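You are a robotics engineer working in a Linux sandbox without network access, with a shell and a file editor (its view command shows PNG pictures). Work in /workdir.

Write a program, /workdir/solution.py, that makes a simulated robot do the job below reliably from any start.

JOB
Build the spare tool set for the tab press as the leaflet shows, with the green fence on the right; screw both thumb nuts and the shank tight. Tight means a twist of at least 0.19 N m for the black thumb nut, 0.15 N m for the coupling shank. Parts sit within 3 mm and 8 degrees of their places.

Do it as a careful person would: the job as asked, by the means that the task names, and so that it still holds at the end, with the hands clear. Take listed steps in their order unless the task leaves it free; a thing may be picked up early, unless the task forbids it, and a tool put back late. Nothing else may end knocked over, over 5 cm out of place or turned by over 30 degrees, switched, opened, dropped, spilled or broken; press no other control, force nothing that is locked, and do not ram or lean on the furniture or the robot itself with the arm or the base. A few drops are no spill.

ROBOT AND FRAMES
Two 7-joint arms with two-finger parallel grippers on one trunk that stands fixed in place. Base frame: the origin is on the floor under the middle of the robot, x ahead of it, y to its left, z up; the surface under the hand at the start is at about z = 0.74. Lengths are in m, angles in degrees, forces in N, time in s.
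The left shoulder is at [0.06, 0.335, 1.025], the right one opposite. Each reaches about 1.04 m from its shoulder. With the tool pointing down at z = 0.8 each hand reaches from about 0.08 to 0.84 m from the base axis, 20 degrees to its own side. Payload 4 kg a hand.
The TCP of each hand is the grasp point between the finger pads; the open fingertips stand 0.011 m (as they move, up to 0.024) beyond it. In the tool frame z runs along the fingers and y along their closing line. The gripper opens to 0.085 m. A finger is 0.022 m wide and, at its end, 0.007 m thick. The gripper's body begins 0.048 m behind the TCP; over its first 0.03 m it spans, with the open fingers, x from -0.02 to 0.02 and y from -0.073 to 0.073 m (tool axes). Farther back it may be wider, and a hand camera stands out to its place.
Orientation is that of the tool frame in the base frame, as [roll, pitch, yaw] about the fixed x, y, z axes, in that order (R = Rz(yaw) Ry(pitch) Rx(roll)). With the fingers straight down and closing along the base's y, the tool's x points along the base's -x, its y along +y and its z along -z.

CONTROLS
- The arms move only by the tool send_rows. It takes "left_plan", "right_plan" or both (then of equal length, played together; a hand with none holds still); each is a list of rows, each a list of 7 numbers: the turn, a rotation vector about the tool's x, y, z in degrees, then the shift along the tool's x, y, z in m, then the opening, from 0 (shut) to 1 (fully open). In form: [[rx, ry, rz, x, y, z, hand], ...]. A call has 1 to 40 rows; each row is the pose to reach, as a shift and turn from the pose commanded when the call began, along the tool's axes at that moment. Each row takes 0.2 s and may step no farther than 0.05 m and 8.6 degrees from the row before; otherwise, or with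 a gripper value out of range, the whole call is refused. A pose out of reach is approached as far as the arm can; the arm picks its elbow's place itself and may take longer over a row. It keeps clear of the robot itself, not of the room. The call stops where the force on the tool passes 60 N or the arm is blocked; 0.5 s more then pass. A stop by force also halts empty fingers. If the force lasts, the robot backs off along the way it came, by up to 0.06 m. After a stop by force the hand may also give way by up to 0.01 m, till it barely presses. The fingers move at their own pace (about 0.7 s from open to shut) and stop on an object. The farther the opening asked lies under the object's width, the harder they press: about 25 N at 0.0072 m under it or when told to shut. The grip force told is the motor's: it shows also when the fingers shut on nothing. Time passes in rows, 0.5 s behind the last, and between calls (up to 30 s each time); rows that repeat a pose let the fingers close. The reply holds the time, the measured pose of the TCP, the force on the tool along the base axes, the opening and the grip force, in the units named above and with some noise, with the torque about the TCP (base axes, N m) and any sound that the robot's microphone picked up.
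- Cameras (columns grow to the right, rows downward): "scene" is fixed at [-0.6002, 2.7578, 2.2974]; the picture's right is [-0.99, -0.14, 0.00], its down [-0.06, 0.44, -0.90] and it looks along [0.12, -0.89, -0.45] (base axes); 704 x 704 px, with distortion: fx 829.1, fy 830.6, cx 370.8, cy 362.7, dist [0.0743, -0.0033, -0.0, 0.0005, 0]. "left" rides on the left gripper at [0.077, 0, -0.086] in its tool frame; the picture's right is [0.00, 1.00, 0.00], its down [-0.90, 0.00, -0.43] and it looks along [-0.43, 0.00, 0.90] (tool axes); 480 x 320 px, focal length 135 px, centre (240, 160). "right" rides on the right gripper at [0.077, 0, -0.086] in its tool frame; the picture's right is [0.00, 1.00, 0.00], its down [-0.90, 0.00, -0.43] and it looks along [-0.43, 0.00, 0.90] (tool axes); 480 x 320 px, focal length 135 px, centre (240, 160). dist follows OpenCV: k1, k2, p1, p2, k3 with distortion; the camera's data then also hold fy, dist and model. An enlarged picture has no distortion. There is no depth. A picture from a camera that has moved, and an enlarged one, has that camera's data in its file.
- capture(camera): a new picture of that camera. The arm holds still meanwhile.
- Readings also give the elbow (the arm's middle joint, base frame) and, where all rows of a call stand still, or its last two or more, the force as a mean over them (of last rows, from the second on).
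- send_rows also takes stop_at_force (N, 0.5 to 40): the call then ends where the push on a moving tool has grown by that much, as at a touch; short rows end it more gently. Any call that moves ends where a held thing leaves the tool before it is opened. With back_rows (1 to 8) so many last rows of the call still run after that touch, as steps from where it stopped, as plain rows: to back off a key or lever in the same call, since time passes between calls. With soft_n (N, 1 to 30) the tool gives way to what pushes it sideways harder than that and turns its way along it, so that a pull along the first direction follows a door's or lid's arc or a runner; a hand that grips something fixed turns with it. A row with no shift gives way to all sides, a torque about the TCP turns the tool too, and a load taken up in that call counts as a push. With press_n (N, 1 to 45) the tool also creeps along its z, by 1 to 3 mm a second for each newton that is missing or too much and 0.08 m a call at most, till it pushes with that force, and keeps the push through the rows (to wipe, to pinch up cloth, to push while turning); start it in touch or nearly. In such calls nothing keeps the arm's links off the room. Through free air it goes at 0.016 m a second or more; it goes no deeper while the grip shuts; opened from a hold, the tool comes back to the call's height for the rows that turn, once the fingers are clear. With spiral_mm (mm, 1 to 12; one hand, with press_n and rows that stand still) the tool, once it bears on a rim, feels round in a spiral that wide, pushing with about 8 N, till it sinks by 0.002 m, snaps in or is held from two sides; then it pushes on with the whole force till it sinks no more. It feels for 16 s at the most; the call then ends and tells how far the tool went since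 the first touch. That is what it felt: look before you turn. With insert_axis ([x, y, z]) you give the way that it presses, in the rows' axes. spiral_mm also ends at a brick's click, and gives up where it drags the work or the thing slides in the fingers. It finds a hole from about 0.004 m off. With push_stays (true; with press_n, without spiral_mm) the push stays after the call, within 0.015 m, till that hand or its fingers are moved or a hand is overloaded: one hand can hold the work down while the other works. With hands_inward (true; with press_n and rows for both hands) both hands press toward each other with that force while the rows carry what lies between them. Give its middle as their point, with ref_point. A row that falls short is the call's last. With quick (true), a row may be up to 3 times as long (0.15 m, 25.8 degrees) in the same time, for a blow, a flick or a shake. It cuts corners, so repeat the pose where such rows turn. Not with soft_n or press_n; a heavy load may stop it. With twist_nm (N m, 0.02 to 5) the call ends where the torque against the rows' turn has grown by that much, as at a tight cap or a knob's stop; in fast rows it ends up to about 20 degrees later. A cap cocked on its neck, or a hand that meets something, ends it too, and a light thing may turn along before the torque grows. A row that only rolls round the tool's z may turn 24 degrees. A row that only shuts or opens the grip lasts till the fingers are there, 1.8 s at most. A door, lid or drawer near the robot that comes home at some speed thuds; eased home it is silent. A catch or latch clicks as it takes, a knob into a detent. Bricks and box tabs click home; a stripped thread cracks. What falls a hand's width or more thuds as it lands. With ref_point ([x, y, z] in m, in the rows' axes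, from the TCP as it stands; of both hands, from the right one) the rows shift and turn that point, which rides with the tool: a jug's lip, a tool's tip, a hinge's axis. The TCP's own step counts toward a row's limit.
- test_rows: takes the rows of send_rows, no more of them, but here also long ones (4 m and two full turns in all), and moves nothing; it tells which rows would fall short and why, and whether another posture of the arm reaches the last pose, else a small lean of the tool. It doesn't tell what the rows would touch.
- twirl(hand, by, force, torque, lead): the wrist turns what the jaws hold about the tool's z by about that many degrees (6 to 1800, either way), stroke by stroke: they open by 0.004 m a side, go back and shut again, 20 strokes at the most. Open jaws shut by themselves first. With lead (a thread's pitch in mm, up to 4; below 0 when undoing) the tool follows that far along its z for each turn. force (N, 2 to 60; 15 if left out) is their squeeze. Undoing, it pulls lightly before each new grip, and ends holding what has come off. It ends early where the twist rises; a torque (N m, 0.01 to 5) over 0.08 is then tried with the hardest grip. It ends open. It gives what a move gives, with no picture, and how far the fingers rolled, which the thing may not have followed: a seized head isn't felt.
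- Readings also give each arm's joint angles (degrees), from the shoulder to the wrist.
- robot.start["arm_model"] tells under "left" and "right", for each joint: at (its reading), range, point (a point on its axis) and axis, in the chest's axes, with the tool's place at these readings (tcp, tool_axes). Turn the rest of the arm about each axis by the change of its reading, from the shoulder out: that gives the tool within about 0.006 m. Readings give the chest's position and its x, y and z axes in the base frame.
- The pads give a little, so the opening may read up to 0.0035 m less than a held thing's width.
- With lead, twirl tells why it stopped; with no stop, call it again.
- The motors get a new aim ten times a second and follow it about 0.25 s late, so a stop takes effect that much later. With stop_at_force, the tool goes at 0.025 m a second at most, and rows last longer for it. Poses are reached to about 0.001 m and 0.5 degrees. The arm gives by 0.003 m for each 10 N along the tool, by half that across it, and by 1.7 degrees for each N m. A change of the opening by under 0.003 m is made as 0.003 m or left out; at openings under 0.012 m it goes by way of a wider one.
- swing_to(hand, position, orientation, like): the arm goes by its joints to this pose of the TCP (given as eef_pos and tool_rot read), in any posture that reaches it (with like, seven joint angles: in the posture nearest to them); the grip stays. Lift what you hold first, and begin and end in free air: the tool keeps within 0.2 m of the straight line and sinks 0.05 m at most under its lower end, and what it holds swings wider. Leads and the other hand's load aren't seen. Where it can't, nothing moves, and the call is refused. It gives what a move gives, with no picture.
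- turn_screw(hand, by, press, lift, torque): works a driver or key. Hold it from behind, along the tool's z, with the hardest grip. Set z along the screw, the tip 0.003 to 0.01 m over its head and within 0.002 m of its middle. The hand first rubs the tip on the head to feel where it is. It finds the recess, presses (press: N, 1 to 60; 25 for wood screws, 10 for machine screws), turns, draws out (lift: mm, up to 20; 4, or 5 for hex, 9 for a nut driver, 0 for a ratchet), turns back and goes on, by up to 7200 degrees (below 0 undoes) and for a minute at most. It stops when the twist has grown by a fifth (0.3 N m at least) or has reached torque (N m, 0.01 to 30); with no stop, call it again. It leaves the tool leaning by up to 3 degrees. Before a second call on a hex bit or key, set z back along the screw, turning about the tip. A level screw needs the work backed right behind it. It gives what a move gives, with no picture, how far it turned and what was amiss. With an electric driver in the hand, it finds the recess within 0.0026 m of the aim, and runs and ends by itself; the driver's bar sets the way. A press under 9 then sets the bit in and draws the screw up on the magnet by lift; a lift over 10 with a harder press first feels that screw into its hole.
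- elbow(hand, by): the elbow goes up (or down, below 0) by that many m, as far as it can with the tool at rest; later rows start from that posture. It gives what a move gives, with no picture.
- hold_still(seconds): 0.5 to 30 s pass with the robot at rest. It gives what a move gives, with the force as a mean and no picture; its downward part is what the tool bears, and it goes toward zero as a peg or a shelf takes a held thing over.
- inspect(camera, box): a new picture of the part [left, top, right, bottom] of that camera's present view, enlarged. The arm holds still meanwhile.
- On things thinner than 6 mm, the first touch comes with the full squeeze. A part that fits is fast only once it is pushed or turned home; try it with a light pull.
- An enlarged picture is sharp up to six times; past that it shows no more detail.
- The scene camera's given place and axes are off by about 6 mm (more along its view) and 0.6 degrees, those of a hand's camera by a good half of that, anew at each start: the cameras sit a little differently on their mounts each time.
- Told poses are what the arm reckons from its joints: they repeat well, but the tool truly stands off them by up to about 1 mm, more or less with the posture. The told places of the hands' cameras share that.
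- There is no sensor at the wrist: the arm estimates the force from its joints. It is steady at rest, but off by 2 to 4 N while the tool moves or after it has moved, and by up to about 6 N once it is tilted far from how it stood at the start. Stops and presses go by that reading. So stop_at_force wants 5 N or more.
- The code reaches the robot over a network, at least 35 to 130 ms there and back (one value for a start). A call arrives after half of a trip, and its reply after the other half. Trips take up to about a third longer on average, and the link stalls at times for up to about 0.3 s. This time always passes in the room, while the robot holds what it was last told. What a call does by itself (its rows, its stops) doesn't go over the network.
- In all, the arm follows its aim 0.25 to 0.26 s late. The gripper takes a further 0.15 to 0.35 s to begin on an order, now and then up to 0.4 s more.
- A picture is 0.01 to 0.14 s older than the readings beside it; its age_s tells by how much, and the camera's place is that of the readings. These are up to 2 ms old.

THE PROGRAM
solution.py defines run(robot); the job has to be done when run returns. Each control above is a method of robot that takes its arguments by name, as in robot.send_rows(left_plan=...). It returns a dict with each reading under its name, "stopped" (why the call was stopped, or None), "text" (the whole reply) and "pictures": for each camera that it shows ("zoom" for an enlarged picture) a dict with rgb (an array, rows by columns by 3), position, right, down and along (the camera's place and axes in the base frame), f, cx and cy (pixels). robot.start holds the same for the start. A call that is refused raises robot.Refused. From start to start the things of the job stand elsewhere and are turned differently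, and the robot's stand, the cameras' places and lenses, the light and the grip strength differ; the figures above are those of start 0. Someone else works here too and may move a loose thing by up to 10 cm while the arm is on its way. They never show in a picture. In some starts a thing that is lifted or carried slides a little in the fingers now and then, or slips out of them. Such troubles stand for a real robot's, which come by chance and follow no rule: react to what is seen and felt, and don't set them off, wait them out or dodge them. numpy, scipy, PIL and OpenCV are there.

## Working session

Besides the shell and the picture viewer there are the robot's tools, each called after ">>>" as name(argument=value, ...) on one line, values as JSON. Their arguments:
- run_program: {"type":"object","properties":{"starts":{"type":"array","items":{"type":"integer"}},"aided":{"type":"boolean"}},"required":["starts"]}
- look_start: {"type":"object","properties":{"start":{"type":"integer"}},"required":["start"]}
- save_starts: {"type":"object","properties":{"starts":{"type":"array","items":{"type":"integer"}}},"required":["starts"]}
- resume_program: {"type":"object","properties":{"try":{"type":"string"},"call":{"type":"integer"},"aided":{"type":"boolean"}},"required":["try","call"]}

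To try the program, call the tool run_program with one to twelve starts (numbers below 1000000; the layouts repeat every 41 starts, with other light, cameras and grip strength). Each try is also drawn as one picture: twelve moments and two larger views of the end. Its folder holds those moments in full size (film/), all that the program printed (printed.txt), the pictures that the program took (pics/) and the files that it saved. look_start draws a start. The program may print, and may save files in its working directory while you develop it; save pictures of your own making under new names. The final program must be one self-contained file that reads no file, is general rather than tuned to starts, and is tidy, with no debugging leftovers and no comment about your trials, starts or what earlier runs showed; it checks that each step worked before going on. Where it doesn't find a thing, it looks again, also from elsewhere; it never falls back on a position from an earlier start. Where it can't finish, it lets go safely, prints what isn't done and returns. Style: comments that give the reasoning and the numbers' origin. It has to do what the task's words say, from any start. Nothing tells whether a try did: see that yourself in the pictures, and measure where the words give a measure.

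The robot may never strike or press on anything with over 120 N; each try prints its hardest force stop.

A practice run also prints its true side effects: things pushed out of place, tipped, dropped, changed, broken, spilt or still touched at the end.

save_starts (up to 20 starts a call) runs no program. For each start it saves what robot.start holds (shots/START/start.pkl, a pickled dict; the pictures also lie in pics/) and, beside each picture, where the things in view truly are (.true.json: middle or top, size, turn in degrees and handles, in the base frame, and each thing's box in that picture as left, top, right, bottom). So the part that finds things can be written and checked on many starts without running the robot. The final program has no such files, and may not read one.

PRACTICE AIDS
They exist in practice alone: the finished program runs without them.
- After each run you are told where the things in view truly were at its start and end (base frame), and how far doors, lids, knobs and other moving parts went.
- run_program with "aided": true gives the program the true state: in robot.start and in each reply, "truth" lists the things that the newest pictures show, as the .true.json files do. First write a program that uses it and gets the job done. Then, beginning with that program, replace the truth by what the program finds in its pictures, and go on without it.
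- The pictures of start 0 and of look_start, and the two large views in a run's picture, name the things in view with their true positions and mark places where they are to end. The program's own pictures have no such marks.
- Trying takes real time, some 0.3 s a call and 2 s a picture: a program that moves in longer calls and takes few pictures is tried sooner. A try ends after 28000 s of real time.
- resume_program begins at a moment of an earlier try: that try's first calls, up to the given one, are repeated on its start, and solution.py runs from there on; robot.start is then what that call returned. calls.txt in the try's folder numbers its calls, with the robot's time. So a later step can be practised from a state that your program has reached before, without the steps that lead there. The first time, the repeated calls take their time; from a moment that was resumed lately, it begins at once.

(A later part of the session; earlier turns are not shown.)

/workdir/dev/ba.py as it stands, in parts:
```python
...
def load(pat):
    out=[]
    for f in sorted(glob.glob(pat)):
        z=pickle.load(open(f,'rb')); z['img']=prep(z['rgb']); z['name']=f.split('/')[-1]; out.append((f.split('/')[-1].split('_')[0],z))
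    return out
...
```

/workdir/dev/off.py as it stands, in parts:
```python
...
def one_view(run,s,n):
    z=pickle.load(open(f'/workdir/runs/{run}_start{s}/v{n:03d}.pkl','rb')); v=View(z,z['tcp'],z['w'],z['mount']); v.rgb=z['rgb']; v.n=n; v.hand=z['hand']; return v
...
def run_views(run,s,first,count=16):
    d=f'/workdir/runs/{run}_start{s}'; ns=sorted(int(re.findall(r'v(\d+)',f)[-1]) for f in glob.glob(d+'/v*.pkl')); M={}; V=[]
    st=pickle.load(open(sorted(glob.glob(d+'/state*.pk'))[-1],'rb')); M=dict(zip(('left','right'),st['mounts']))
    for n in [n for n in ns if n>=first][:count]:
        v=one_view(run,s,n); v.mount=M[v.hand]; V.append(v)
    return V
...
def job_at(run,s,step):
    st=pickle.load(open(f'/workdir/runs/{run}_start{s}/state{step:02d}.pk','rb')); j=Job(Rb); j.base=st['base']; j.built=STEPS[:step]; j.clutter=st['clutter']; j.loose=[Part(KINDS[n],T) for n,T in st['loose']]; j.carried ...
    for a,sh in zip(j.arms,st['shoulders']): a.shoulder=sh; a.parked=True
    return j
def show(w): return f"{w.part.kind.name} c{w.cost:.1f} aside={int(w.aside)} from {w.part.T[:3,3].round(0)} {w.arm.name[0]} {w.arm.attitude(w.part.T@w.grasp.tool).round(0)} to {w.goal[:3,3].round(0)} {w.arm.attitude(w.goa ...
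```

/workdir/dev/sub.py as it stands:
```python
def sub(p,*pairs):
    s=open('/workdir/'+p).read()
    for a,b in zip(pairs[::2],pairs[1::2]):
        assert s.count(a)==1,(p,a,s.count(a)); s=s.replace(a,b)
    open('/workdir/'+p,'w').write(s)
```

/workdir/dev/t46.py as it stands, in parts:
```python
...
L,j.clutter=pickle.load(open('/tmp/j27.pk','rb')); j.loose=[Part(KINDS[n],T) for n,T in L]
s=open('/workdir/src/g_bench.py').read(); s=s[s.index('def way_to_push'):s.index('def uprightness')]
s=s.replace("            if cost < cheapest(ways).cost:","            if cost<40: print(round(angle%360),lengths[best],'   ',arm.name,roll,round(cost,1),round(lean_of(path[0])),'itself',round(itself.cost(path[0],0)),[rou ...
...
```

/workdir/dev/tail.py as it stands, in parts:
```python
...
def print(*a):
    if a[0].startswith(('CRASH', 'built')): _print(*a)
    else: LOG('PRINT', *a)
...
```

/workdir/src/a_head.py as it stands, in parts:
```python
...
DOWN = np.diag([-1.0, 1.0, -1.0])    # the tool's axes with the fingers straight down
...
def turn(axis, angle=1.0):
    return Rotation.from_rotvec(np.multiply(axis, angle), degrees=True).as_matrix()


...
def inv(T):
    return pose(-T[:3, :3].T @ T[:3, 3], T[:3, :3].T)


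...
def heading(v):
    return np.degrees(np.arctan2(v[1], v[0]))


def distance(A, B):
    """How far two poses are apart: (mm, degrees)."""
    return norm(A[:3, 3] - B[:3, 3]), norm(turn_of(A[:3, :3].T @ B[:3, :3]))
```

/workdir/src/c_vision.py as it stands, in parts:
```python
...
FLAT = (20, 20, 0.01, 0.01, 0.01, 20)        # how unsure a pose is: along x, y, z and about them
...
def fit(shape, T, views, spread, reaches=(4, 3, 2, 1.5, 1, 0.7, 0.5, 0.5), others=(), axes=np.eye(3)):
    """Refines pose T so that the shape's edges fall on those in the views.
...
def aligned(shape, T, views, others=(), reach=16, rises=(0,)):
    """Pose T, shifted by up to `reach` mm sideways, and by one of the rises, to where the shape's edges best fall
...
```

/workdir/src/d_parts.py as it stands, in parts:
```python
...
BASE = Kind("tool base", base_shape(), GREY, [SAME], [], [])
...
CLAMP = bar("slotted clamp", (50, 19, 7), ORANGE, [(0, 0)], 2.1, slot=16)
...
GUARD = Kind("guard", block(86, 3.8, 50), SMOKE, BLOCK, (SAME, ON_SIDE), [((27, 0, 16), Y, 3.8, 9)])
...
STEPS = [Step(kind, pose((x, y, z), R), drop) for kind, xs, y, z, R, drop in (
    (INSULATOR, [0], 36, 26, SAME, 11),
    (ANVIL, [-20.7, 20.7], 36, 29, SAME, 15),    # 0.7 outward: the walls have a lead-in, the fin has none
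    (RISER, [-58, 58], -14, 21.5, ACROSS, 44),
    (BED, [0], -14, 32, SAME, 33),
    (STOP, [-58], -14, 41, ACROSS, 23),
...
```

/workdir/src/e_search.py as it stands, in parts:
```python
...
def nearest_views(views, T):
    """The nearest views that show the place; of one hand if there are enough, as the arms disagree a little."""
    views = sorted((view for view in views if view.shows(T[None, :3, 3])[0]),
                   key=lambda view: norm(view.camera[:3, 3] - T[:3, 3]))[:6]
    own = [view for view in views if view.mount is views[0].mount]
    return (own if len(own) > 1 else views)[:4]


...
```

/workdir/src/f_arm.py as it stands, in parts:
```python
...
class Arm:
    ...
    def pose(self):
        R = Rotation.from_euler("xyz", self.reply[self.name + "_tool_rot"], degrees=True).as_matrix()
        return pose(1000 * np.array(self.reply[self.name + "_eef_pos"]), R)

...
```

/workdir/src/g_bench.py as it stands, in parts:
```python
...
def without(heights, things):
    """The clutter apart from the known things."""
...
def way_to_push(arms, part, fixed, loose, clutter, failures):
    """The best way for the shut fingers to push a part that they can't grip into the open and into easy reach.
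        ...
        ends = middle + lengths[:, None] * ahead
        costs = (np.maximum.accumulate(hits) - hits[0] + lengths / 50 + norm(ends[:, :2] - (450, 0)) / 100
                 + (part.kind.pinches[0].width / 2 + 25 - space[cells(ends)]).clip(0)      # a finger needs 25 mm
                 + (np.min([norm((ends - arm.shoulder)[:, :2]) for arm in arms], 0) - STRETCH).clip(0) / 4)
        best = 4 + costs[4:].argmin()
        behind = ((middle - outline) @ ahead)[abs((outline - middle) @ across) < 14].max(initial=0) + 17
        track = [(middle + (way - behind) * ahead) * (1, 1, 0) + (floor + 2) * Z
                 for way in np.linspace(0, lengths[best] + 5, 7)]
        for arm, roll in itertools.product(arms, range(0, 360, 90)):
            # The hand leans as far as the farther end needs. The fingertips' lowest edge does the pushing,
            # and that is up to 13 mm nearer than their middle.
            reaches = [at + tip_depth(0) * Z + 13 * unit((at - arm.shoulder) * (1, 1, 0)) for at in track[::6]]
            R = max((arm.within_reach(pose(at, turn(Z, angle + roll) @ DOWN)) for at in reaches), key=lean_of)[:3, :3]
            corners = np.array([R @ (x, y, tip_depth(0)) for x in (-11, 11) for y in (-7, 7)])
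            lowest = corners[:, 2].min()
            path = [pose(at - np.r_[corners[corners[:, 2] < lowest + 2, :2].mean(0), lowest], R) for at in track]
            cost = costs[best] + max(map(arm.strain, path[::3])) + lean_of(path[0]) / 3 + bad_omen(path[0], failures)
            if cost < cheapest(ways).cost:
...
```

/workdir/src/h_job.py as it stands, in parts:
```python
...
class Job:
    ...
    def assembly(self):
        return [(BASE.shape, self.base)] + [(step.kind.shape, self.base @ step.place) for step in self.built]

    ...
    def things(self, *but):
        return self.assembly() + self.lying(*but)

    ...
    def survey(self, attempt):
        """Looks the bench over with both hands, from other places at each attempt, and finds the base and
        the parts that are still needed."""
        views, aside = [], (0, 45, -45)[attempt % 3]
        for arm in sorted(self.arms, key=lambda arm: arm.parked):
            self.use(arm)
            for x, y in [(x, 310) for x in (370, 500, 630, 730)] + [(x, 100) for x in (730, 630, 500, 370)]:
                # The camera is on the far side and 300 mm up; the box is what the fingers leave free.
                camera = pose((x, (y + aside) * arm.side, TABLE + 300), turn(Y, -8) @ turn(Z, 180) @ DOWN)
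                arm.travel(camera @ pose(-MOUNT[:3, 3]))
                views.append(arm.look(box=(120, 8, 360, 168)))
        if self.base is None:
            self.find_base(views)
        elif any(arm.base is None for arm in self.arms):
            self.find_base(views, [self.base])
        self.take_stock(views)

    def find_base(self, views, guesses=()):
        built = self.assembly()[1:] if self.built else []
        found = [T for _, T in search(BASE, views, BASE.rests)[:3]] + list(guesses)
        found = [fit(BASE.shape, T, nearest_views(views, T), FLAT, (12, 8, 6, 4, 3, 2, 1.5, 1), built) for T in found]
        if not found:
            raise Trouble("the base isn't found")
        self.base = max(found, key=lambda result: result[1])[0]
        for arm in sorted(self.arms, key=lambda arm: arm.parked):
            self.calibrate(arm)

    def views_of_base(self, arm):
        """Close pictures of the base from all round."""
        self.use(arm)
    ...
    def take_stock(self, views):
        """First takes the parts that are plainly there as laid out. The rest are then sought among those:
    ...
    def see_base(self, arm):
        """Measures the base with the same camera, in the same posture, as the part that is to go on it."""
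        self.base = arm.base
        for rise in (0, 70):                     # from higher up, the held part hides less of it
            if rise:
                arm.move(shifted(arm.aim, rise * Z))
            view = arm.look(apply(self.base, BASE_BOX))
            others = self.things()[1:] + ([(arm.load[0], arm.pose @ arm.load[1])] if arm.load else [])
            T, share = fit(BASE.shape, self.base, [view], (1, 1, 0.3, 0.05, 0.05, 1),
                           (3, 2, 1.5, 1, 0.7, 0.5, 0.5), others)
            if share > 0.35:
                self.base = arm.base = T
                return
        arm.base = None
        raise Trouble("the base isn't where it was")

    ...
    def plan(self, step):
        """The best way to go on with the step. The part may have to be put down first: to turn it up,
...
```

View /tmp/v.png

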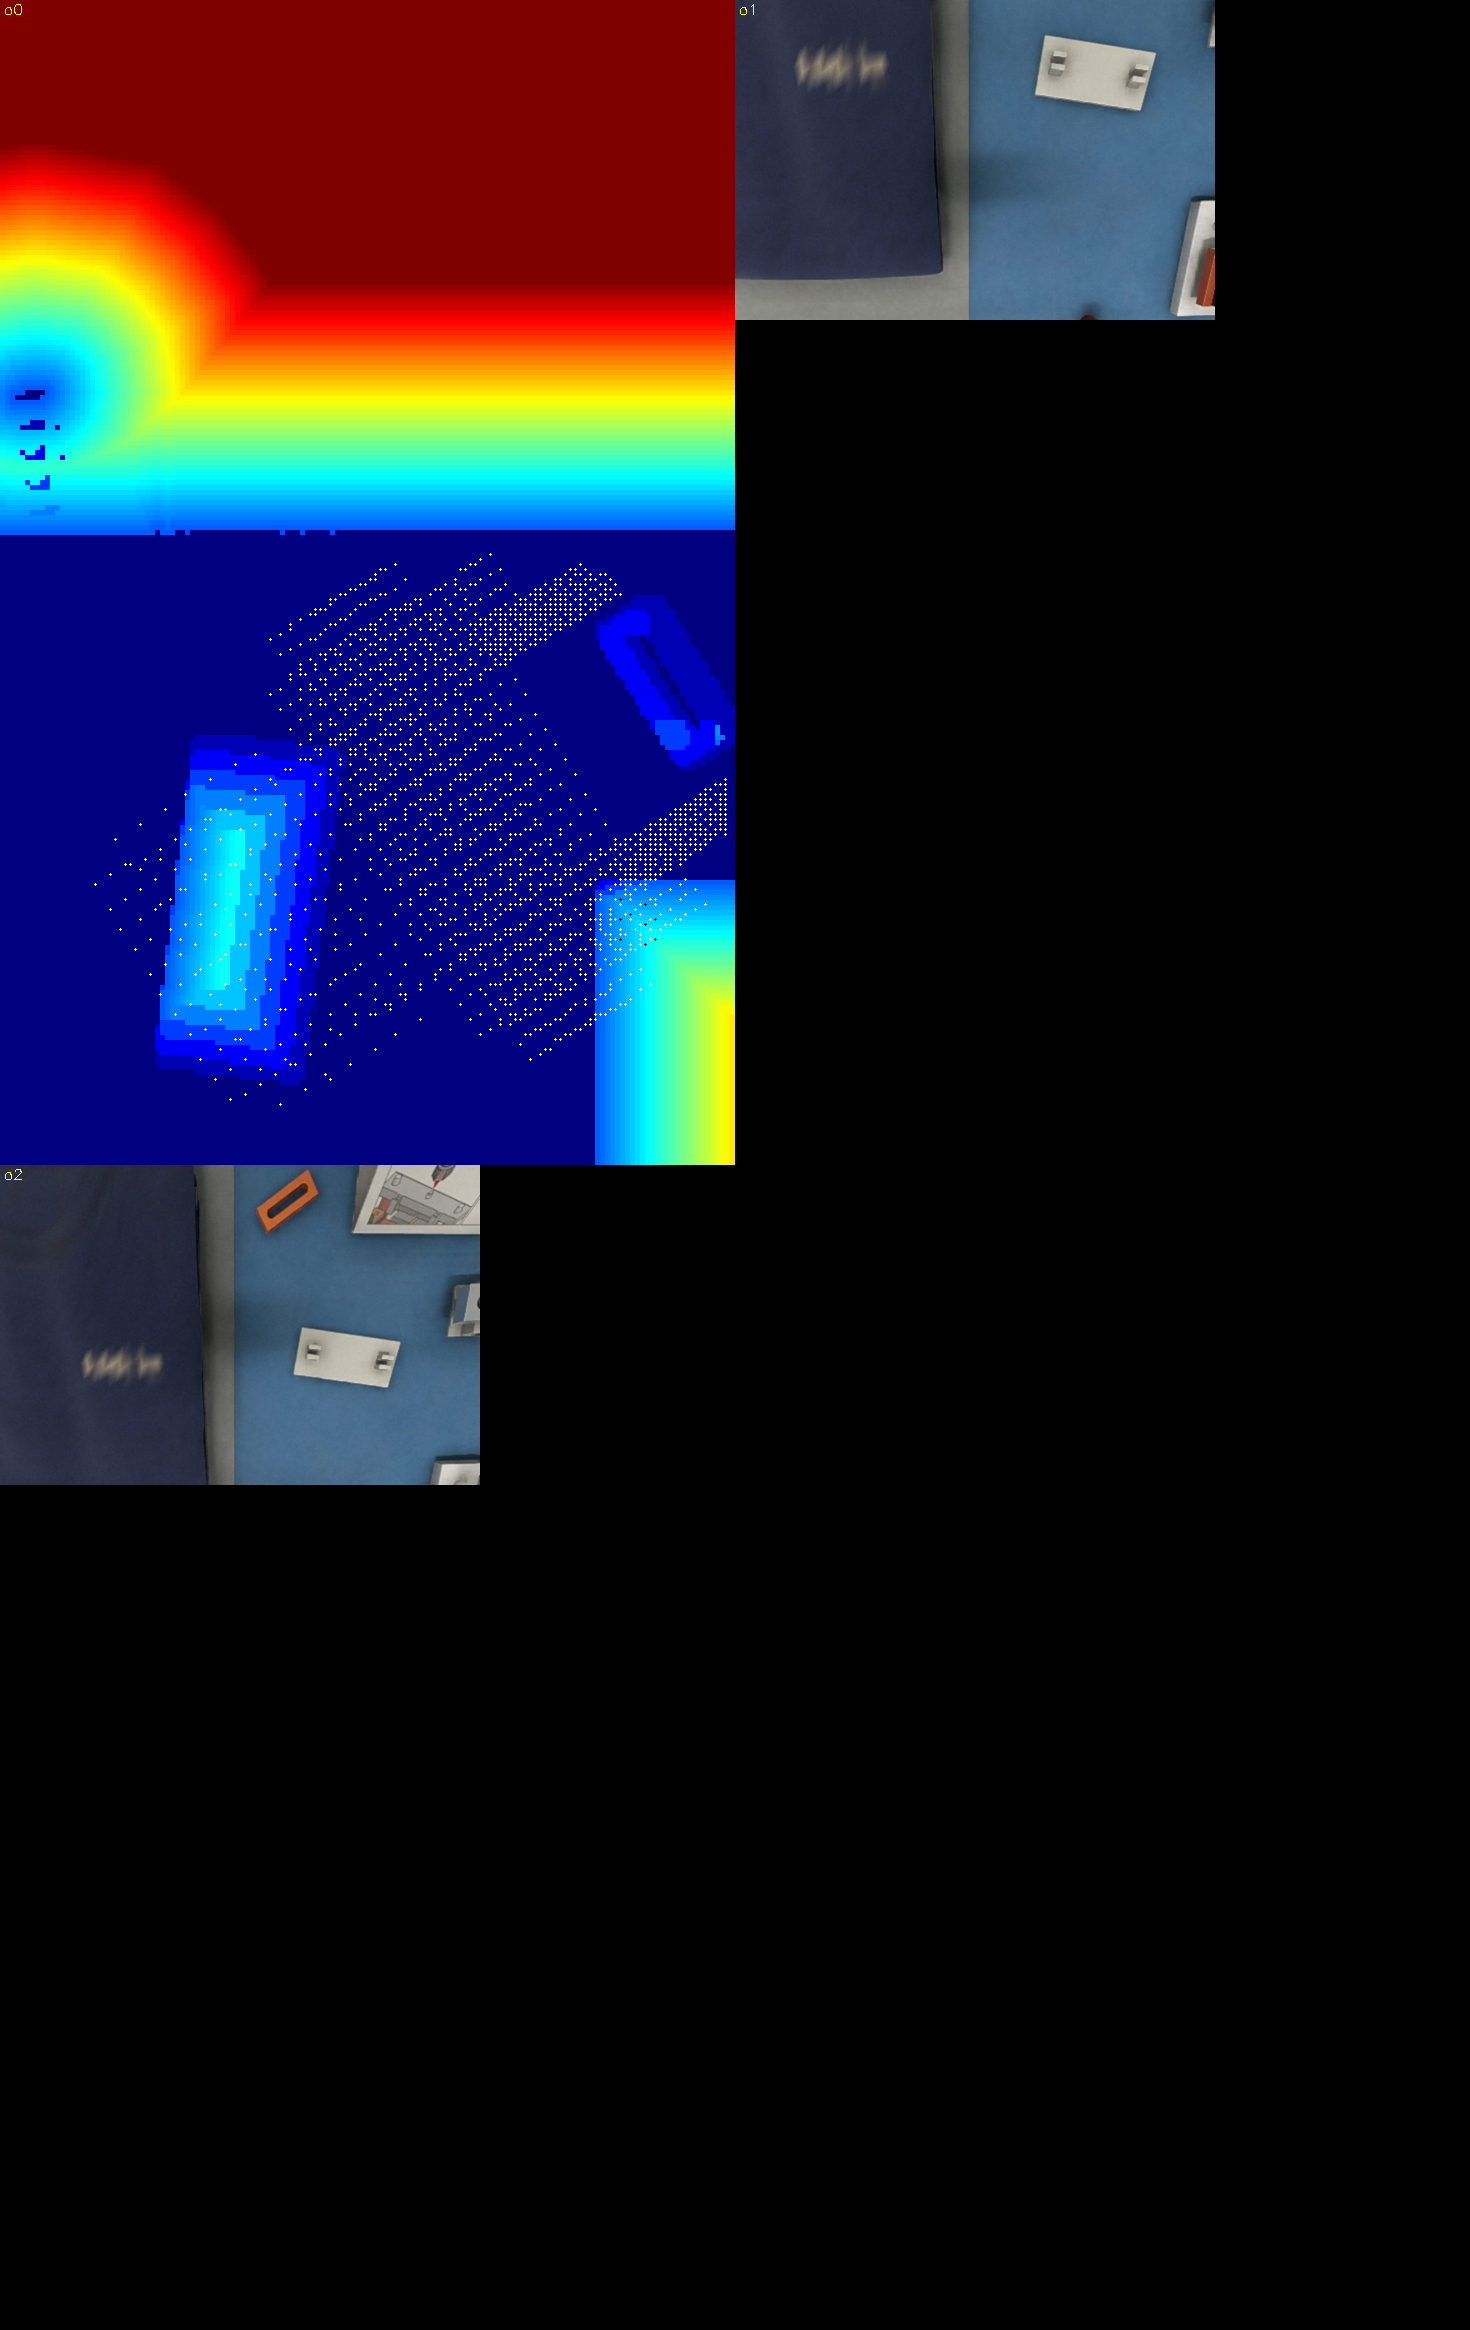

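```bash
cd /workdir; sed -n '/^FLAT/,/^def calibrate/p' src/c_vision.py | head -150; grep -n "def nearest_views" -A8 src/*.py
```

```text
FLAT = (20, 20, 0.01, 0.01, 0.01, 20)        # how unsure a pose is: along x, y, z and about them
FREE = (20, 20, 20, 30, 30, 30)
PROPPED = (20, 20, 0.1, 0.5, 0.5, 20)        # height and lean are known from close views from all round


def fit(shape, T, views, spread, reaches=(4, 3, 2, 1.5, 1, 0.7, 0.5, 0.5), others=(), axes=np.eye(3)):
    """Refines pose T so that the shape's edges fall on those in the views.

    `spread` tells how far T may be off along and about `axes`; `reaches` are the search ranges
    of the rounds in mm. Returns the pose and the share of the edges that were found in place.
    """
    prior, total = np.diag(1 / np.square(spread, dtype=float)), np.zeros(6)
    for reach in reaches:
        frame = pose(T[:3, 3], axes)
        H, b = prior.copy(), -prior @ total
        for view in views:
            points, slopes, offset, weight = view.equations(shape, T, reach, others)
            J = motion_slopes(points, slopes, frame)
            H += J.T @ (J * weight[:, None]) / EDGE_NOISE ** 2
            b += J.T @ (weight * offset) / EDGE_NOISE ** 2
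        step = np.linalg.solve(H, b)
        total += step
        T = nudged(T, step, frame)
    return T, agreement(shape, T, views, others)


def edge_hits(shape, T, views, others, slack_mm):
    """For each visible edge sample: the level direction in which it faces away from the shape's middle,
    and how surely an edge of the picture lies right on it."""
    facings, hits = [np.zeros((0, 2))], [np.zeros(0)]
    for view in views:
        points, uv, normals = view.outline(shape, T, others)
        if len(uv):
            slack = max(1.0, slack_mm * view.scale(T[:3, 3]))
            offset, strength = view.edges_near(uv, normals, max(3, 1.5 * slack))
            hits.append(np.clip(strength / 0.06, 0, 1) * np.exp(-0.5 * (offset / slack) ** 2))
            outward = normals * np.sign(((uv - view.project(T[:3, 3])) * normals).sum(1, keepdims=True))
            facings.append(unit(view.slopes(points, uv, outward))[:, :2])
    return np.vstack(facings), np.concatenate(hits)


def agreement(shape, T, views, others=()):
    """The share of the shape's visible edges that have an edge of the picture right on them. It is
    taken in the level direction where it is least, since long edges alone fit many a thing."""
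    facing, hit = edge_hits(shape, T, views, others, 0.35)
    expected = facing.T @ facing + 5 * np.eye(2)             # a few misses: a glimpse can't score well
    return float(np.linalg.eigvals(np.linalg.solve(expected, facing.T @ (facing * hit[:, None]))).real.min())


def aligned(shape, T, views, others=(), reach=16, rises=(0,)):
    """Pose T, shifted by up to `reach` mm sideways, and by one of the rises, to where the shape's edges best fall
    on the pictures'. It tries all shifts, since from over 3 mm off a fit may settle on the wrong edges."""
    shifts = np.array(list(itertools.product(range(-reach, reach + 1), range(-reach, reach + 1), rises)))
    scores = -1e-6 * norm(shifts)
    for view in views:
        points, _, normals = view.outline(shape, T, others)
        if len(points) >= 10:
            edges = view.edge_maps(round(2 * view.scale(T[:3, 3])) / 4)          # blurred by half a mm
            which = np.round(np.degrees(np.arctan2(normals[:, 1], normals[:, 0])) / 15).astype(int) % len(edges)
            few = slice(None, None, len(points) * len(views) // 300 + 1)
            u, v = np.round(view.project(points[few] + shifts[:, None]) + 1).clip(0, SIZE + 1).astype(int).T
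            scores += edges[which[few, None], v, u].sum(0) * few.step
    return shifted(T, shifts[scores.argmax()])


def calibrate(shape, T, views, others):
src/e_search.py:103:def nearest_views(views, T):
src/e_search.py-104-    """The nearest views that show the place; of one hand if there are enough, as the arms disagree a little."""
src/e_search.py-105-    views = sorted((view for view in views if view.shows(T[None, :3, 3])[0]),
src/e_search.py-106-                   key=lambda view: norm(view.camera[:3, 3] - T[:3, 3]))[:6]
src/e_search.py-107-    own = [view for view in views if view.mount is views[0].mount]
src/e_search.py-108-    return (own if len(own) > 1 else views)[:4]
src/e_search.py-109-
src/e_search.py-110-
src/e_search.py-111-def beside(T, things):
```

```bash
cd /workdir/dev; export OMP_NUM_THREADS=1; python3 - <<'EOF'
from sub import sub
sub('src/h_job.py',
"""        elif any(arm.base is None for arm in self.arms):
            self.find_base(views, [self.base])
        self.take_stock(views)
""",
"""        elif any(arm.base is None for arm in self.arms):
            self.find_base(views, [self.base])
        else:
            T, _ = self.base_if_shoved(nearest_views(views, self.base), self.assembly()[1:])
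            if np.any(np.greater(distance(T, self.base), (2.5, 1))):     # more than the arms disagree
                for arm in self.arms:
                    arm.base = T @ inv(self.base) @ arm.base
                self.base = T
        self.take_stock(views)

    def base_if_shoved(self, views, others):
        \"\"\"The base's pose and its agreement, sought more widely: fingers that lose a part may shut on a post.\"\"\"
        starts = [aligned(BASE.shape, self.base @ pose(R=turn(Z, a)), views, others, 12) for a in (-4, -2, 0, 2, 4)]
        return max((fit(BASE.shape, T, views, FLAT, (3, 2, 1.5, 1, 0.7, 0.5), others) for T in starts),
                   key=lambda result: result[1])
""",
"""            if share > 0.35:
                self.base = arm.base = T
""",
"""            shoved, better = self.base_if_shoved([view], others) if share < 0.55 else (T, share)
            if better > share + 0.1:
                T, share = shoved, better
            if share > 0.35:
                self.base = arm.base = T
""")
sub('src/g_bench.py',
"""        for arm, roll in itertools.product(arms, range(0, 360, 90)):
""",
"""        for arm, roll in itertools.product(arms, (90, 180, 270)):    # from behind, the camera would see only fingers
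""")
EOF
cat > t48.py <<'EOF'
from off import *
print(DOWN[:,0], (turn(Z,180)@DOWN)[:,0])
j=job_at('024',24,5); B=j.base.copy()
def p(T): return np.r_[T[:2,3].round(1),round(heading(T[:3,0]),1)]
print(p(B))
for n in (205,332,334,343):
    v=one_view('024',24,n); t=time.time(); T,s=j.base_if_shoved([v],j.assembly()[1:]); print(n,p(T),round(s,2),round(time.time()-t,1))
for first in (0,211,345):
    V=run_views('024',24,first); t=time.time(); T,s=j.base_if_shoved(nearest_views(V,B),j.assembly()[1:]); print('survey',first,p(T),round(s,2),round(time.time()-t,1))
for run,s,step,first in (('024',38,9,276),('024',38,9,447),('024',32,5,232),('024',27,8,312)):
    j=job_at(run,s,step); V=run_views(run,s,first); T,sh=j.base_if_shoved(nearest_views(V,j.base),j.assembly()[1:]); print(run,s,first,np.round(distance(T,j.base),1),round(sh,2))
EOF
cat > t49.py <<'EOF'
from off import *
j=job_at('024',38,9); c=pickle.load(open('/tmp/c38.pk','rb'))
for p in j.loose:
    if p.kind is GUARD: p.T=pose((450,20,p.T[2,3]-4),turn(Z,-60))
j.clutter=without(c,j.things()); p=[p for p in j.loose if p.kind is CLAMP][0]
for k in range(3):
    w=j.way_to_push(p); print(show(w), (w.goal-p.T@w.grasp.tool)[:3,3]); j.failures.append(p.T@w.grasp.tool)
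    if k==0: w0=w
j.failures=[]; p.T=w0.goal@inv(w0.grasp.tool); print(show(j.plan(STEPS[9])))
EOF
(python3 t48.py > /tmp/a.txt 2>&1 & python3 t49.py > /tmp/b.txt 2>&1; wait); cat /tmp/a.txt /tmp/b.txt; cd ..; grep -h "^    fit v.*spread 0.3" runs/022_*/log.txt runs/024_*/log.txt | awk '{print substr($3,1,3)}' | sort | uniq -c | tr '\n' ';'
```

```text
[-1.  0.  0.] [ 1. -0.  0.]
[612.4  99.5  30.1]
205 [612.5  99.7  30.2] 0.44 0.4
332 [613.9  95.5  31.9] 0.41 0.3
334 [614.   95.6  31.9] 0.29 0.3
343 [614.   95.4  31.9] 0.76 0.3
survey 0 [612.7  99.7  29.9] 0.8 1.2
survey 211 [614.2  95.5  31.8] 0.7 1.2
survey 345 [614.3  95.6  31.9] 0.75 1.2
024 38 276 [0.2 0. ] 0.79
024 38 447 [0.3 0. ] 0.79
024 32 232 [0.4 0.2] 0.73
024 27 312 [0.2 0.1] 0.81
slotted clamp c23.9 aside=1 from [880. 275. 744.] l [ -1. -25.   0. 122.] to [835. 241. 769.] [ -1. -25.   0. 122.] [-67.57 -42.83   0.  ]
slotted clamp c24.5 aside=1 from [880. 275. 744.] l [ -1. -25.   0.  32.] to [836. 247. 770.] [ -1. -25.   0.  32.] [-67.57 -42.83   0.  ]
slotted clamp c34.7 aside=1 from [880. 275. 744.] l [ -1. -24.   0. 145.] to [880. 273. 770.] [ -1. -24.   0. 145.] [-20.14 -28.62   0.  ]
slotted clamp c5.0 aside=1 from [812. 232. 744.] l [-13.  -8.   0. 302.] to [357.  20. 768.] [  0.  15.  -0. 180.]
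      2 0.3;      1 0.4;     59 0.6;    205 0.7;    230 0.8;      6 0.9;
```

```bash
cd /workdir; cat src/a_head.py src/d_parts.py src/e_search.py
```

```text
import collections
import functools
import itertools
import re

import cv2
import numpy as np
from scipy.spatial.transform import Rotation

# ---------------------------------------------------------------------------------------------
# Poses: 4 x 4 matrices in mm, in the robot's base frame unless said otherwise. Angles: degrees.
# ---------------------------------------------------------------------------------------------

TABLE = 740.0                        # height of the mat, as the task gives it
X, Y, Z = np.eye(3)
DOWN = np.diag([-1.0, 1.0, -1.0])    # the tool's axes with the fingers straight down


class Trouble(Exception):
    """A step didn't work out; the text tells what was seen or felt."""


def turn(axis, angle=1.0):
    return Rotation.from_rotvec(np.multiply(axis, angle), degrees=True).as_matrix()


def turn_of(R):
    return Rotation.from_matrix(R).as_rotvec(degrees=True)


def pose(p=(0, 0, 0), R=np.eye(3)):
    T = np.eye(4)
    T[:3, :3], T[:3, 3] = R, p
    return T


def inv(T):
    return pose(-T[:3, :3].T @ T[:3, 3], T[:3, :3].T)


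def apply(T, points):
    return np.asarray(points, float) @ T[:3, :3].T + T[:3, 3]


def shifted(T, shift):
    return pose(T[:3, 3] + shift, T[:3, :3])


def norm(v):
    return np.linalg.norm(v, axis=-1)


def unit(v):
    return v / (norm(v)[..., None] + 1e-12)


def angle_between(a, b):
    return np.degrees(np.arctan2(norm(np.cross(a, b)), np.dot(a, b)))


def swing(a, b):
    """The rotation vector of the smallest turn that takes direction a to direction b."""
    return unit(np.cross(a, b)) * angle_between(a, b)


def heading(v):
    return np.degrees(np.arctan2(v[1], v[0]))


def distance(A, B):
    """How far two poses are apart: (mm, degrees)."""
    return norm(A[:3, 3] - B[:3, 3]), norm(turn_of(A[:3, :3].T @ B[:3, :3]))

# ---------------------------------------------------------------------------------------------
# The parts. Sizes were measured in close pictures; order and places are those of the leaflet.
# ---------------------------------------------------------------------------------------------

# A colour is a hue as (red - green, blue - green) / (red + green + blue), the shares of it that occur
# and its greatest brightness (the mat's is 1). Sheen pales a hue; steel takes on some of the mat's.
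MAT = ((-0.11, 0.105), (0.8, 1.4), 9)
GREY = (MAT[0], (0, 0.3), 9)
BLACK = (MAT[0], (0, 0.3), 1.1)
SMOKE = ((-0.035, -0.075), (0.5, 1.4), 1.2)
SMOKY_MAT = ((-0.085, 0), (0.6, 1.2), 0.9)       # the mat as the guard's faces mirror it
YELLOW, GREEN, ORANGE, BROWN, RED = ((hue, (0.4, 1.4), 9) for hue in (
    (0.035, -0.24), (-0.165, -0.115), (0.26, -0.16), (0.31, -0.11), (0.42, 0)))

SAME = np.eye(3)
ON_SIDE, ON_END, OVER = turn(X, 90), turn(Y, 90), turn(X, 180)
HALF_TURN = [SAME, turn(Z, 180)]
ROUND = [turn(Z, a) for a in range(0, 360, 15)]
BLOCK, TUBE = (turns + [R @ OVER for R in turns] for turns in (HALF_TURN, ROUND))

# Where the fingers can take a part: the middle between them, their closing line, the width there, and
# how far the fingertips go beyond that middle.
Pinch = collections.namedtuple("Pinch", "middle line width beyond")


class Kind:
    """A kind of part, in the frame in which it is built in.

    alike    the turns that leave it the same
    rests    how it can lie on the mat; the first is how it is laid out
    pinches  the first is the one that has room in the tool set
    """

    def __init__(self, name, shape, tint, alike, rests, pinches):
        self.name, self.shape, self.tint, self.alike = name, shape, tint, alike
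        self.rests = [pose((0, 0, TABLE - (shape.points() @ R[2]).min()), R) for R in rests]
        self.sought = list(self.rests)
        self.pinches = [Pinch(*pinch) for pinch in pinches]
        self.spread = FLAT                       # how unsure its pose is, given its rest
        self.seeds = [pose(R=R) for R in HALF_TURN[:1 + (len(alike) == 1)]]      # changes to try on a rough pose

    def nearest(self, T, to):
        """Pose T, turned within the part's symmetry so that it is closest to the pose `to`."""
        R = max(self.alike, key=lambda R: np.trace(to[:3, :3].T @ T[:3, :3] @ R))
        if len(self.alike) >= len(ROUND):
            R = R @ turn(Z, -heading(to[:3, :3].T @ T[:3, :3] @ R @ X))
        return T @ pose(R=R)


def bar(name, size, tint, holes, beyond, rests=(SAME, ON_SIDE), **more):
    """A plain block, taken across its width. To be turned off its side it is taken by its ends, where a
    finger that leans by 45 degrees is 1 mm off the mat both before and after."""
    length, width, height = size
    pinches = [((0, 0, 0), Y, width, beyond), ((0, 8.8 - width / 2, 8.8 - height / 2), X, length, 0)]
    return Kind(name, block(*size, holes, **more), tint, BLOCK, rests, pinches[:1 + (length < 80)])


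PINS = ((16, 0), (-16, 0))
BASE = Kind("tool base", base_shape(), GREY, [SAME], [], [])
BASE.rests = [pose((0, 0, TABLE))]
BASE_BOX = list(itertools.product((-92, 92), (-67, 67), (0, 15)))          # what a picture of it takes in
# The fingertips end 1.3 mm or more over the pocket's walls and over whatever a part is laid on.
INSULATOR = Kind("insulator", insulator_shape(), YELLOW, HALF_TURN, (SAME, ON_SIDE, turn(Y, 156)),
                 [((0, 0, 6), X, 3.7, 3.3), ((0, 0, -8), Y, 23, 4), ((0, 0, -8), X, 76.2, 4)])
ANVIL = bar("anvil", (34.8, 22.8, 15.7), GREY, (), -0.7, (SAME, ON_SIDE, ON_END))
RISER = bar("riser bar", (51.9, 19.8, 11), GREY, PINS, 4)
BED = bar("bed", (156, 58, 10), BROWN, itertools.product((58, -58), (16, -16)), 1.5, [SAME], radius=3.55)
STOP = bar("end stop", (56, 24.8, 8), BLACK, PINS, 2.6)
FENCE = bar("side fence", (56, 24.8, 8), GREEN, PINS, 2.6)
CLAMP = bar("slotted clamp", (50, 19, 7), ORANGE, [(0, 0)], 2.1, slot=16)
NUT = Kind("thumb nut", nut_shape(), BLACK, ROUND, (SAME, OVER, ON_SIDE), [((0, 0, 1.5), Y, 24.9, 5)])
SLEEVE = Kind("sleeve", tube(10, 5.4, 45), RED, TUBE, (SAME, ON_SIDE), [((0, 0, 9), Y, 20, 9)])
RAM = Kind("ram plate", ram_shape(), GREY, [SAME], (SAME, ON_SIDE, turn(X, -90), turn(X, 150)),
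           [((0, 0, 0), Y, 27.8, 7), ((42.5, -28, -2), X, 10, 9), ((-42.5, -28, -2), X, 10, 9)])   # or a bracket
SHANK = Kind("shank", shank_shape(), GREY, ROUND, (ON_SIDE, SAME, OVER), [((0, 0, 3), Y, 24.8, 8)])
# The guard is taken off its middle, so that the finger behind it misses the shank.
GUARD = Kind("guard", block(86, 3.8, 50), SMOKE, BLOCK, (SAME, ON_SIDE), [((27, 0, 16), Y, 3.8, 9)])
GUARD.sought.insert(0, shifted(GUARD.rests[0], 4 * Z))       # on its holder's floor
RAM.spread = FREE                                # it lies on a cradle, on other parts or tipped over
RAM.seeds = [pose(R=R @ turn(X, a)) for R in HALF_TURN for a in (20, 0, -22, -45, -68)]
SHANK.seeds = [pose(R=R) for R in ROUND[::2]]    # it mirrors the mat, so its outline tells little
GUARD.seeds = [pose((x, 0, 0)) for x in (0, -7, 7)]          # from above, its ends are easily mistaken


def in_holder(kind, T):
    return kind is RAM or (kind is GUARD and T[2, 3] > TABLE + 27)


# A step: the part, its place in the base's frame, and from how high over that place it has to come
# straight down (the pocket's walls, the pins, the posts or the brackets).
Step = collections.namedtuple("Step", "kind place drop")
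ACROSS = turn(Z, 90)
STEPS = [Step(kind, pose((x, y, z), R), drop) for kind, xs, y, z, R, drop in (
    (INSULATOR, [0], 36, 26, SAME, 11),
    (ANVIL, [-20.7, 20.7], 36, 29, SAME, 15),    # 0.7 outward: the walls have a lead-in, the fin has none
    (RISER, [-58, 58], -14, 21.5, ACROSS, 44),
    (BED, [0], -14, 32, SAME, 33),
    (STOP, [-58], -14, 41, ACROSS, 23),
    (FENCE, [58], -14, 41, ACROSS, 23),
    (CLAMP, [-58, 58], -14, 48.5, ACROSS, 15),
    (NUT, [-58, 58], -30, 59, SAME, 8),
    (SLEEVE, [-64, 64], 36, 38.5, SAME, 68),
    (RAM, [0], 36, 68, SAME, 23),
    (SHANK, [0], 36, 91, SAME, 8.5),
    (GUARD, [0], 16.7, 78, SAME, 22)) for x in xs]


# ---------------------------------------------------------------------------------------------
# Search: colour proposes places on the mat, the fit of the edges decides
# ---------------------------------------------------------------------------------------------

CELL = 1.5                                      # of the maps, in mm
BENCH = (200, -480, 900, 480)                   # the part of the table that is searched
PLAIN, SURE, LIKELY = 0.45, 0.3, 0.15           # merits: a part in full view has 0.45 to 0.9, other things up to 0.35


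def grid(area, cell=CELL):
    return np.stack(np.meshgrid(np.arange(area[0], area[2], cell), np.arange(area[1], area[3], cell)), -1)


def plan_view(views, xy, z, tint):
    """How much each view shows that colour at the points xy of a level plane; NaN where it can't tell."""
    points = np.dstack([xy, np.full(xy.shape[:2], z)])
    return np.array([sample(view.likeness(tint), view.project(points), np.nan) for view in views])


def footprint(shape, R, size):
    """The shape from above as a mask of the maps' cells, about its origin."""
    mask = np.zeros((2 * size + 1, 2 * size + 1), np.uint8)
    for corners in shape.corners:
        outline = (((corners @ R.T)[:, :2] / CELL + size) * 16).astype(np.int32)
        cv2.fillConvexPoly(mask, cv2.convexHull(outline), 1, shift=4)
    return mask


def proposals(kind, rest, views, area):
    """(Score, pose)s where the part's top is filled with its colour and stands out from what is around it."""
    xy, solids = grid(area), [apply(rest, corners) for corners in kind.shape.corners]
    sizes = [np.ptp(corners[:, :2], axis=0).prod() for corners in solids]
    top = max(corners[:, 2].max() for corners, size in zip(solids, sizes) if size > max(sizes) / 2) - 1
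    seen = plan_view(views, xy, top, kind.tint) ** (0.5 if kind.tint is GREY else 1)     # steel mirrors other hues
    mean = np.nansum(seen, 0) / np.maximum(np.isfinite(seen).sum(0), 1)
    colour = (mean + np.nan_to_num(np.fmin.reduce(seen, 0))).astype(np.float32) / 2
    if area is BENCH:
        bare = ((plan_view(views, xy, TABLE + 2, MAT) > 0.3).any(0) | in_holder(kind, rest)).astype(np.float32)
    else:                                        # on the base, steel differs from steel by its shade alone
        shades = [sample(view.image, view.project(np.dstack([xy, np.full(xy.shape[:2], top)]))) for view in views]
    radius = norm(apply(rest, kind.shape.points())[:, :2]).max()
    yaws = np.linspace(0, 180, int(radius * 0.7), endpoint=False)     # the ends move 4.5 mm a step
    scores = []
    for yaw in yaws:
        inside = footprint(kind.shape, turn(Z, yaw) @ rest[:3, :3], int(radius / CELL) + 7)
        ring, wide = (cv2.dilate(inside, np.ones((n, n), np.uint8)) - inside for n in (7, 11))
        lengthwise = abs((np.argwhere(ring >= 0)[:, ::-1] - len(ring) // 2) @ turn(Z, yaw)[:2, 0]).reshape(ring.shape)
        ends = ring * (lengthwise > lengthwise[inside > 0].max())
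        inside, ring, wide, ends = (mask / mask.sum() for mask in (inside, ring, wide, ends))
        if area is BENCH:                        # a stretch of some long strip stands out too, but not at its ends
            standing_out = np.min([cv2.filter2D(colour, -1, inside - rim) for rim in (ring, (ring + 3 * ends) / 4)], 0)
            scores.append(standing_out * (0.3 + 0.7 * cv2.filter2D(bare, -1, wide)))
        else:
            standing_out = np.mean([contrast(cv2.filter2D(shade, -1, inside - ring)) for shade in shades], 0)
            scores.append(standing_out / 100 * cv2.filter2D(colour, -1, inside) ** 2)
    best, which = np.max(scores, 0), np.argmax(scores, 0)
    peaks = np.argwhere((best == cv2.dilate(best, np.ones((9, 9), np.uint8))) & (best > 0.04))
    return [(best[peak], pose((*xy[peak], 0), turn(Z, yaws[which[peak]])) @ rest) for peak in map(tuple, peaks)]


def plainness(kind, T, views, others=()):
    """How much of what shows of the part's main body has its colour and no edge that it shouldn't have."""
    corners = kind.shape.corners[0]
    points = np.random.default_rng(0).dirichlet(np.full(len(corners), 2 / len(corners)), 400) @ corners
    for x, y, r, half_length in kind.shape.holes:
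        points = points[np.hypot((abs(points[:, 0] - x) - half_length).clip(0), points[:, 1] - y) > r + 1]
    points, values = apply(T, points), [np.zeros(10)]
    for view in views:
        uv = view.project(points[view.shows(points, others)])
        edges = view.outline(kind.shape, T)[1]
        if len(uv) and len(edges):
            apart = norm(uv[:, None] - edges).min(1)
            clear = apart > max(2, 1.2 * view.scale(T[:3, 3]))
            change = sum(contrast(sample(view.image, uv[None] + d) - sample(view.image, uv[None] - d))
                         for d in np.eye(2))
            allowed = (sample(view.image, uv[None]).mean(-1) + 25) * (0.18 + 1.8 / (apart + 1e-3) ** 2)   # edges blur
            tints = (SMOKE, SMOKY_MAT) if kind is GUARD else [kind.tint]
            colour = np.nan_to_num(np.max([sample(view.likeness(tint), uv[None]) for tint in tints], 0)) ** 0.5
            values.append((colour * np.exp(-(change / allowed) ** 2))[0, clear])
    return float(np.concatenate(values).mean())


def bare_ground(shape, T, views, others):
    """The share of the ground round the shape that is mat, as far as no known thing hides it."""
    ground = apply(T, shape.samples[::3, :3] + 4 * np.sign(shape.samples[::3, :3])) * (1, 1, 0) + TABLE * Z
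    seen = [np.ones(5)]
    for view in views:
        uv = view.project(ground[view.shows(ground, [*others, (shape, T)])])
        seen += [sample(view.likeness(MAT), uv[None])[0]] if len(uv) else []
    return float(np.mean(~(np.concatenate(seen) < 0.25)))


def merit(kind, T, views, others=()):
    """How well the views bear out that the part lies at T, from 0 to 1. Its edges have to show on every
    side, and mat around them: a corner of some larger thing, or a picture on a leaflet, lacks that."""
    facing, hit = edge_hits(kind.shape, T, views, others, 0.6)       # the shapes leave out the chamfers
    sides = (facing @ polygon(8, 1).T).clip(0) ** 4
    all_round = ((hit @ sides + 2 * hit.sum() / (len(hit) + 10)) / (sides.sum(0) + 3)).min()
    ground = 1 if in_holder(kind, T) else bare_ground(kind.shape, T, views, others)
    return float(all_round * plainness(kind, T, views, others) ** 0.5 * (1 + ground) / 2)


def nearest_views(views, T):
    """The nearest views that show the place; of one hand if there are enough, as the arms disagree a little."""
    views = sorted((view for view in views if view.shows(T[None, :3, 3])[0]),
                   key=lambda view: norm(view.camera[:3, 3] - T[:3, 3]))[:6]
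    own = [view for view in views if view.mount is views[0].mount]
    return (own if len(own) > 1 else views)[:4]


def beside(T, things):
    return [thing for thing in things if norm(thing[1][:3, 3] - T[:3, 3]) < 160]


def search(kind, views, rests, others=(), area=BENCH):
    """Finds parts of that kind, apart from the other (shape, pose)s, that lie in one of the rests: on the
    mat or, given the base's area, at any height on that. Returns (merit, pose)s, best first."""
    lifts, most, spread = ([0], 6, kind.spread) if area is BENCH else (range(15, 80, 8), 12, FREE)
    found = []
    for rest in rests:
        places = []
        for _, T in sorted((proposal for z in lifts for proposal in proposals(kind, shifted(rest, z * Z), views, area)),
                           key=lambda proposal: -proposal[0]):
            if (len(places) < most and sum(norm((T - other)[:2, 3]) < 10 for other in places) < 2
                    and not any(shape.holds(apply(inv(at), T[:3, 3]), 2) for shape, at in others)):
                places.append(T)
        for T in places:
            near, around = nearest_views(views, T), beside(T, others)
            seeds = [pose(T[:3, 3], turn(Z, heading(T[:3, 0]))) @ seed @ pose(R=rest[:3, :3]) for seed in kind.seeds]
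            rough = [fit(kind.shape, seed, near[:3], spread, (6, 4, 3, 2), around) for seed in seeds]
            T, _ = fit(kind.shape, max(rough, key=lambda r: r[1])[0], near, spread, (2, 1.5, 1, 1), around)
            found.append((merit(kind, T, near, around), T))
    return sorted(found, key=lambda f: -f[0])


def can_lie(kind, T):
    """Whether the part would be neither in the table nor in the air."""
    return -3.5 < apply(T, kind.shape.points())[:, 2].min() - TABLE < 80


def polish(kind, T, views, others):
    """Tries poses round T that lean or lie higher, as those of a part that lies on something."""
    near, around, random = nearest_views(views, T), beside(T, others), np.random.default_rng(0)
    best = merit(kind, T, near, around), T
    for _ in range(3):
        seeds = [nudged(best[1] @ seed, random.normal(size=6) * (4, 4, 4, 12, 12, 4), pose(best[1][:3, 3]))
                 for seed in (kind.seeds * 14)[:14]]
        rough = [fit(kind.shape, seed, near[:3], FREE, (6, 4, 3, 2), around) for seed in seeds]
        for T, _ in sorted(rough, key=lambda r: -r[1])[:3]:
            T, _ = fit(kind.shape, T, near, FREE, (2, 1.5, 1, 1), around)
            if can_lie(kind, T):
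                best = max(best, (merit(kind, T, near, around), T), key=lambda b: b[0])
    return rolled_right(best[1], near, around) if kind is RAM else best


def rolled_right(T, views, others):
    """The ram's plate fits in many rolls, and end for end. The true pose is the one that explains the most:
    a wrong one hides its brackets. Returns the merit and that pose."""
    for _ in range(2):
        seeds = [aligned(RAM.shape, T @ pose(R=R @ turn(X, roll)), views, others, 7, range(-10, 11, 2))
                 for R in HALF_TURN for roll in range(0, 360, 20)]
        fits = [fit(RAM.shape, seed, views, FREE, (3, 2, 2, 1.5, 1, 1), others)[0] for seed in seeds]
        T = max([F for F in [T] + fits if can_lie(RAM, F)] or [T],
                key=lambda F: (edge_hits(RAM.shape, F, views, others, 0.6)[1] - 0.35).sum())     # 0.35 hit by chance
    return merit(RAM, T, views, others), T


def ram_poses(rough, views, others):
    """The (merit, pose)s that the rough poses of the ram lead to. In a wrong roll it may score less than
    other things do, so up to four places are tried, till one is plain."""
    found = []
    for T in rough:
        if len(found) < 4 and all(score < PLAIN + 0.05 and distance(T, other)[0] > 30 for score, other in found):
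            found.append(polish(RAM, T, views, others))
    return found


def refit(kind, T, views, spread, others):
    """Pose T, made good by close views. Returns its merit in the last of them, and the pose."""
    seeds = [T, aligned(kind.shape, T, views[-1:], others)]
    seeds = [seed @ pose(R=R) for seed in seeds for R in ROUND[:4 if kind is SHANK else 1]]     # for its hexagon
    spread = np.minimum(spread, (20, 20, 1.5, 3, 3, 20))         # views from one side tell depth and tilt poorly
    fits = [fit(kind.shape, seed, views, spread, (4, 3, 2, 1.5, 1, 0.7, 0.5), others)[0] for seed in seeds]
    score, best = max(((merit(kind, F, views[-1:], others), F) for F in fits), key=lambda found: found[0])
    return score, kind.nearest(best, T)          # a grasp that was planned for T still holds
```

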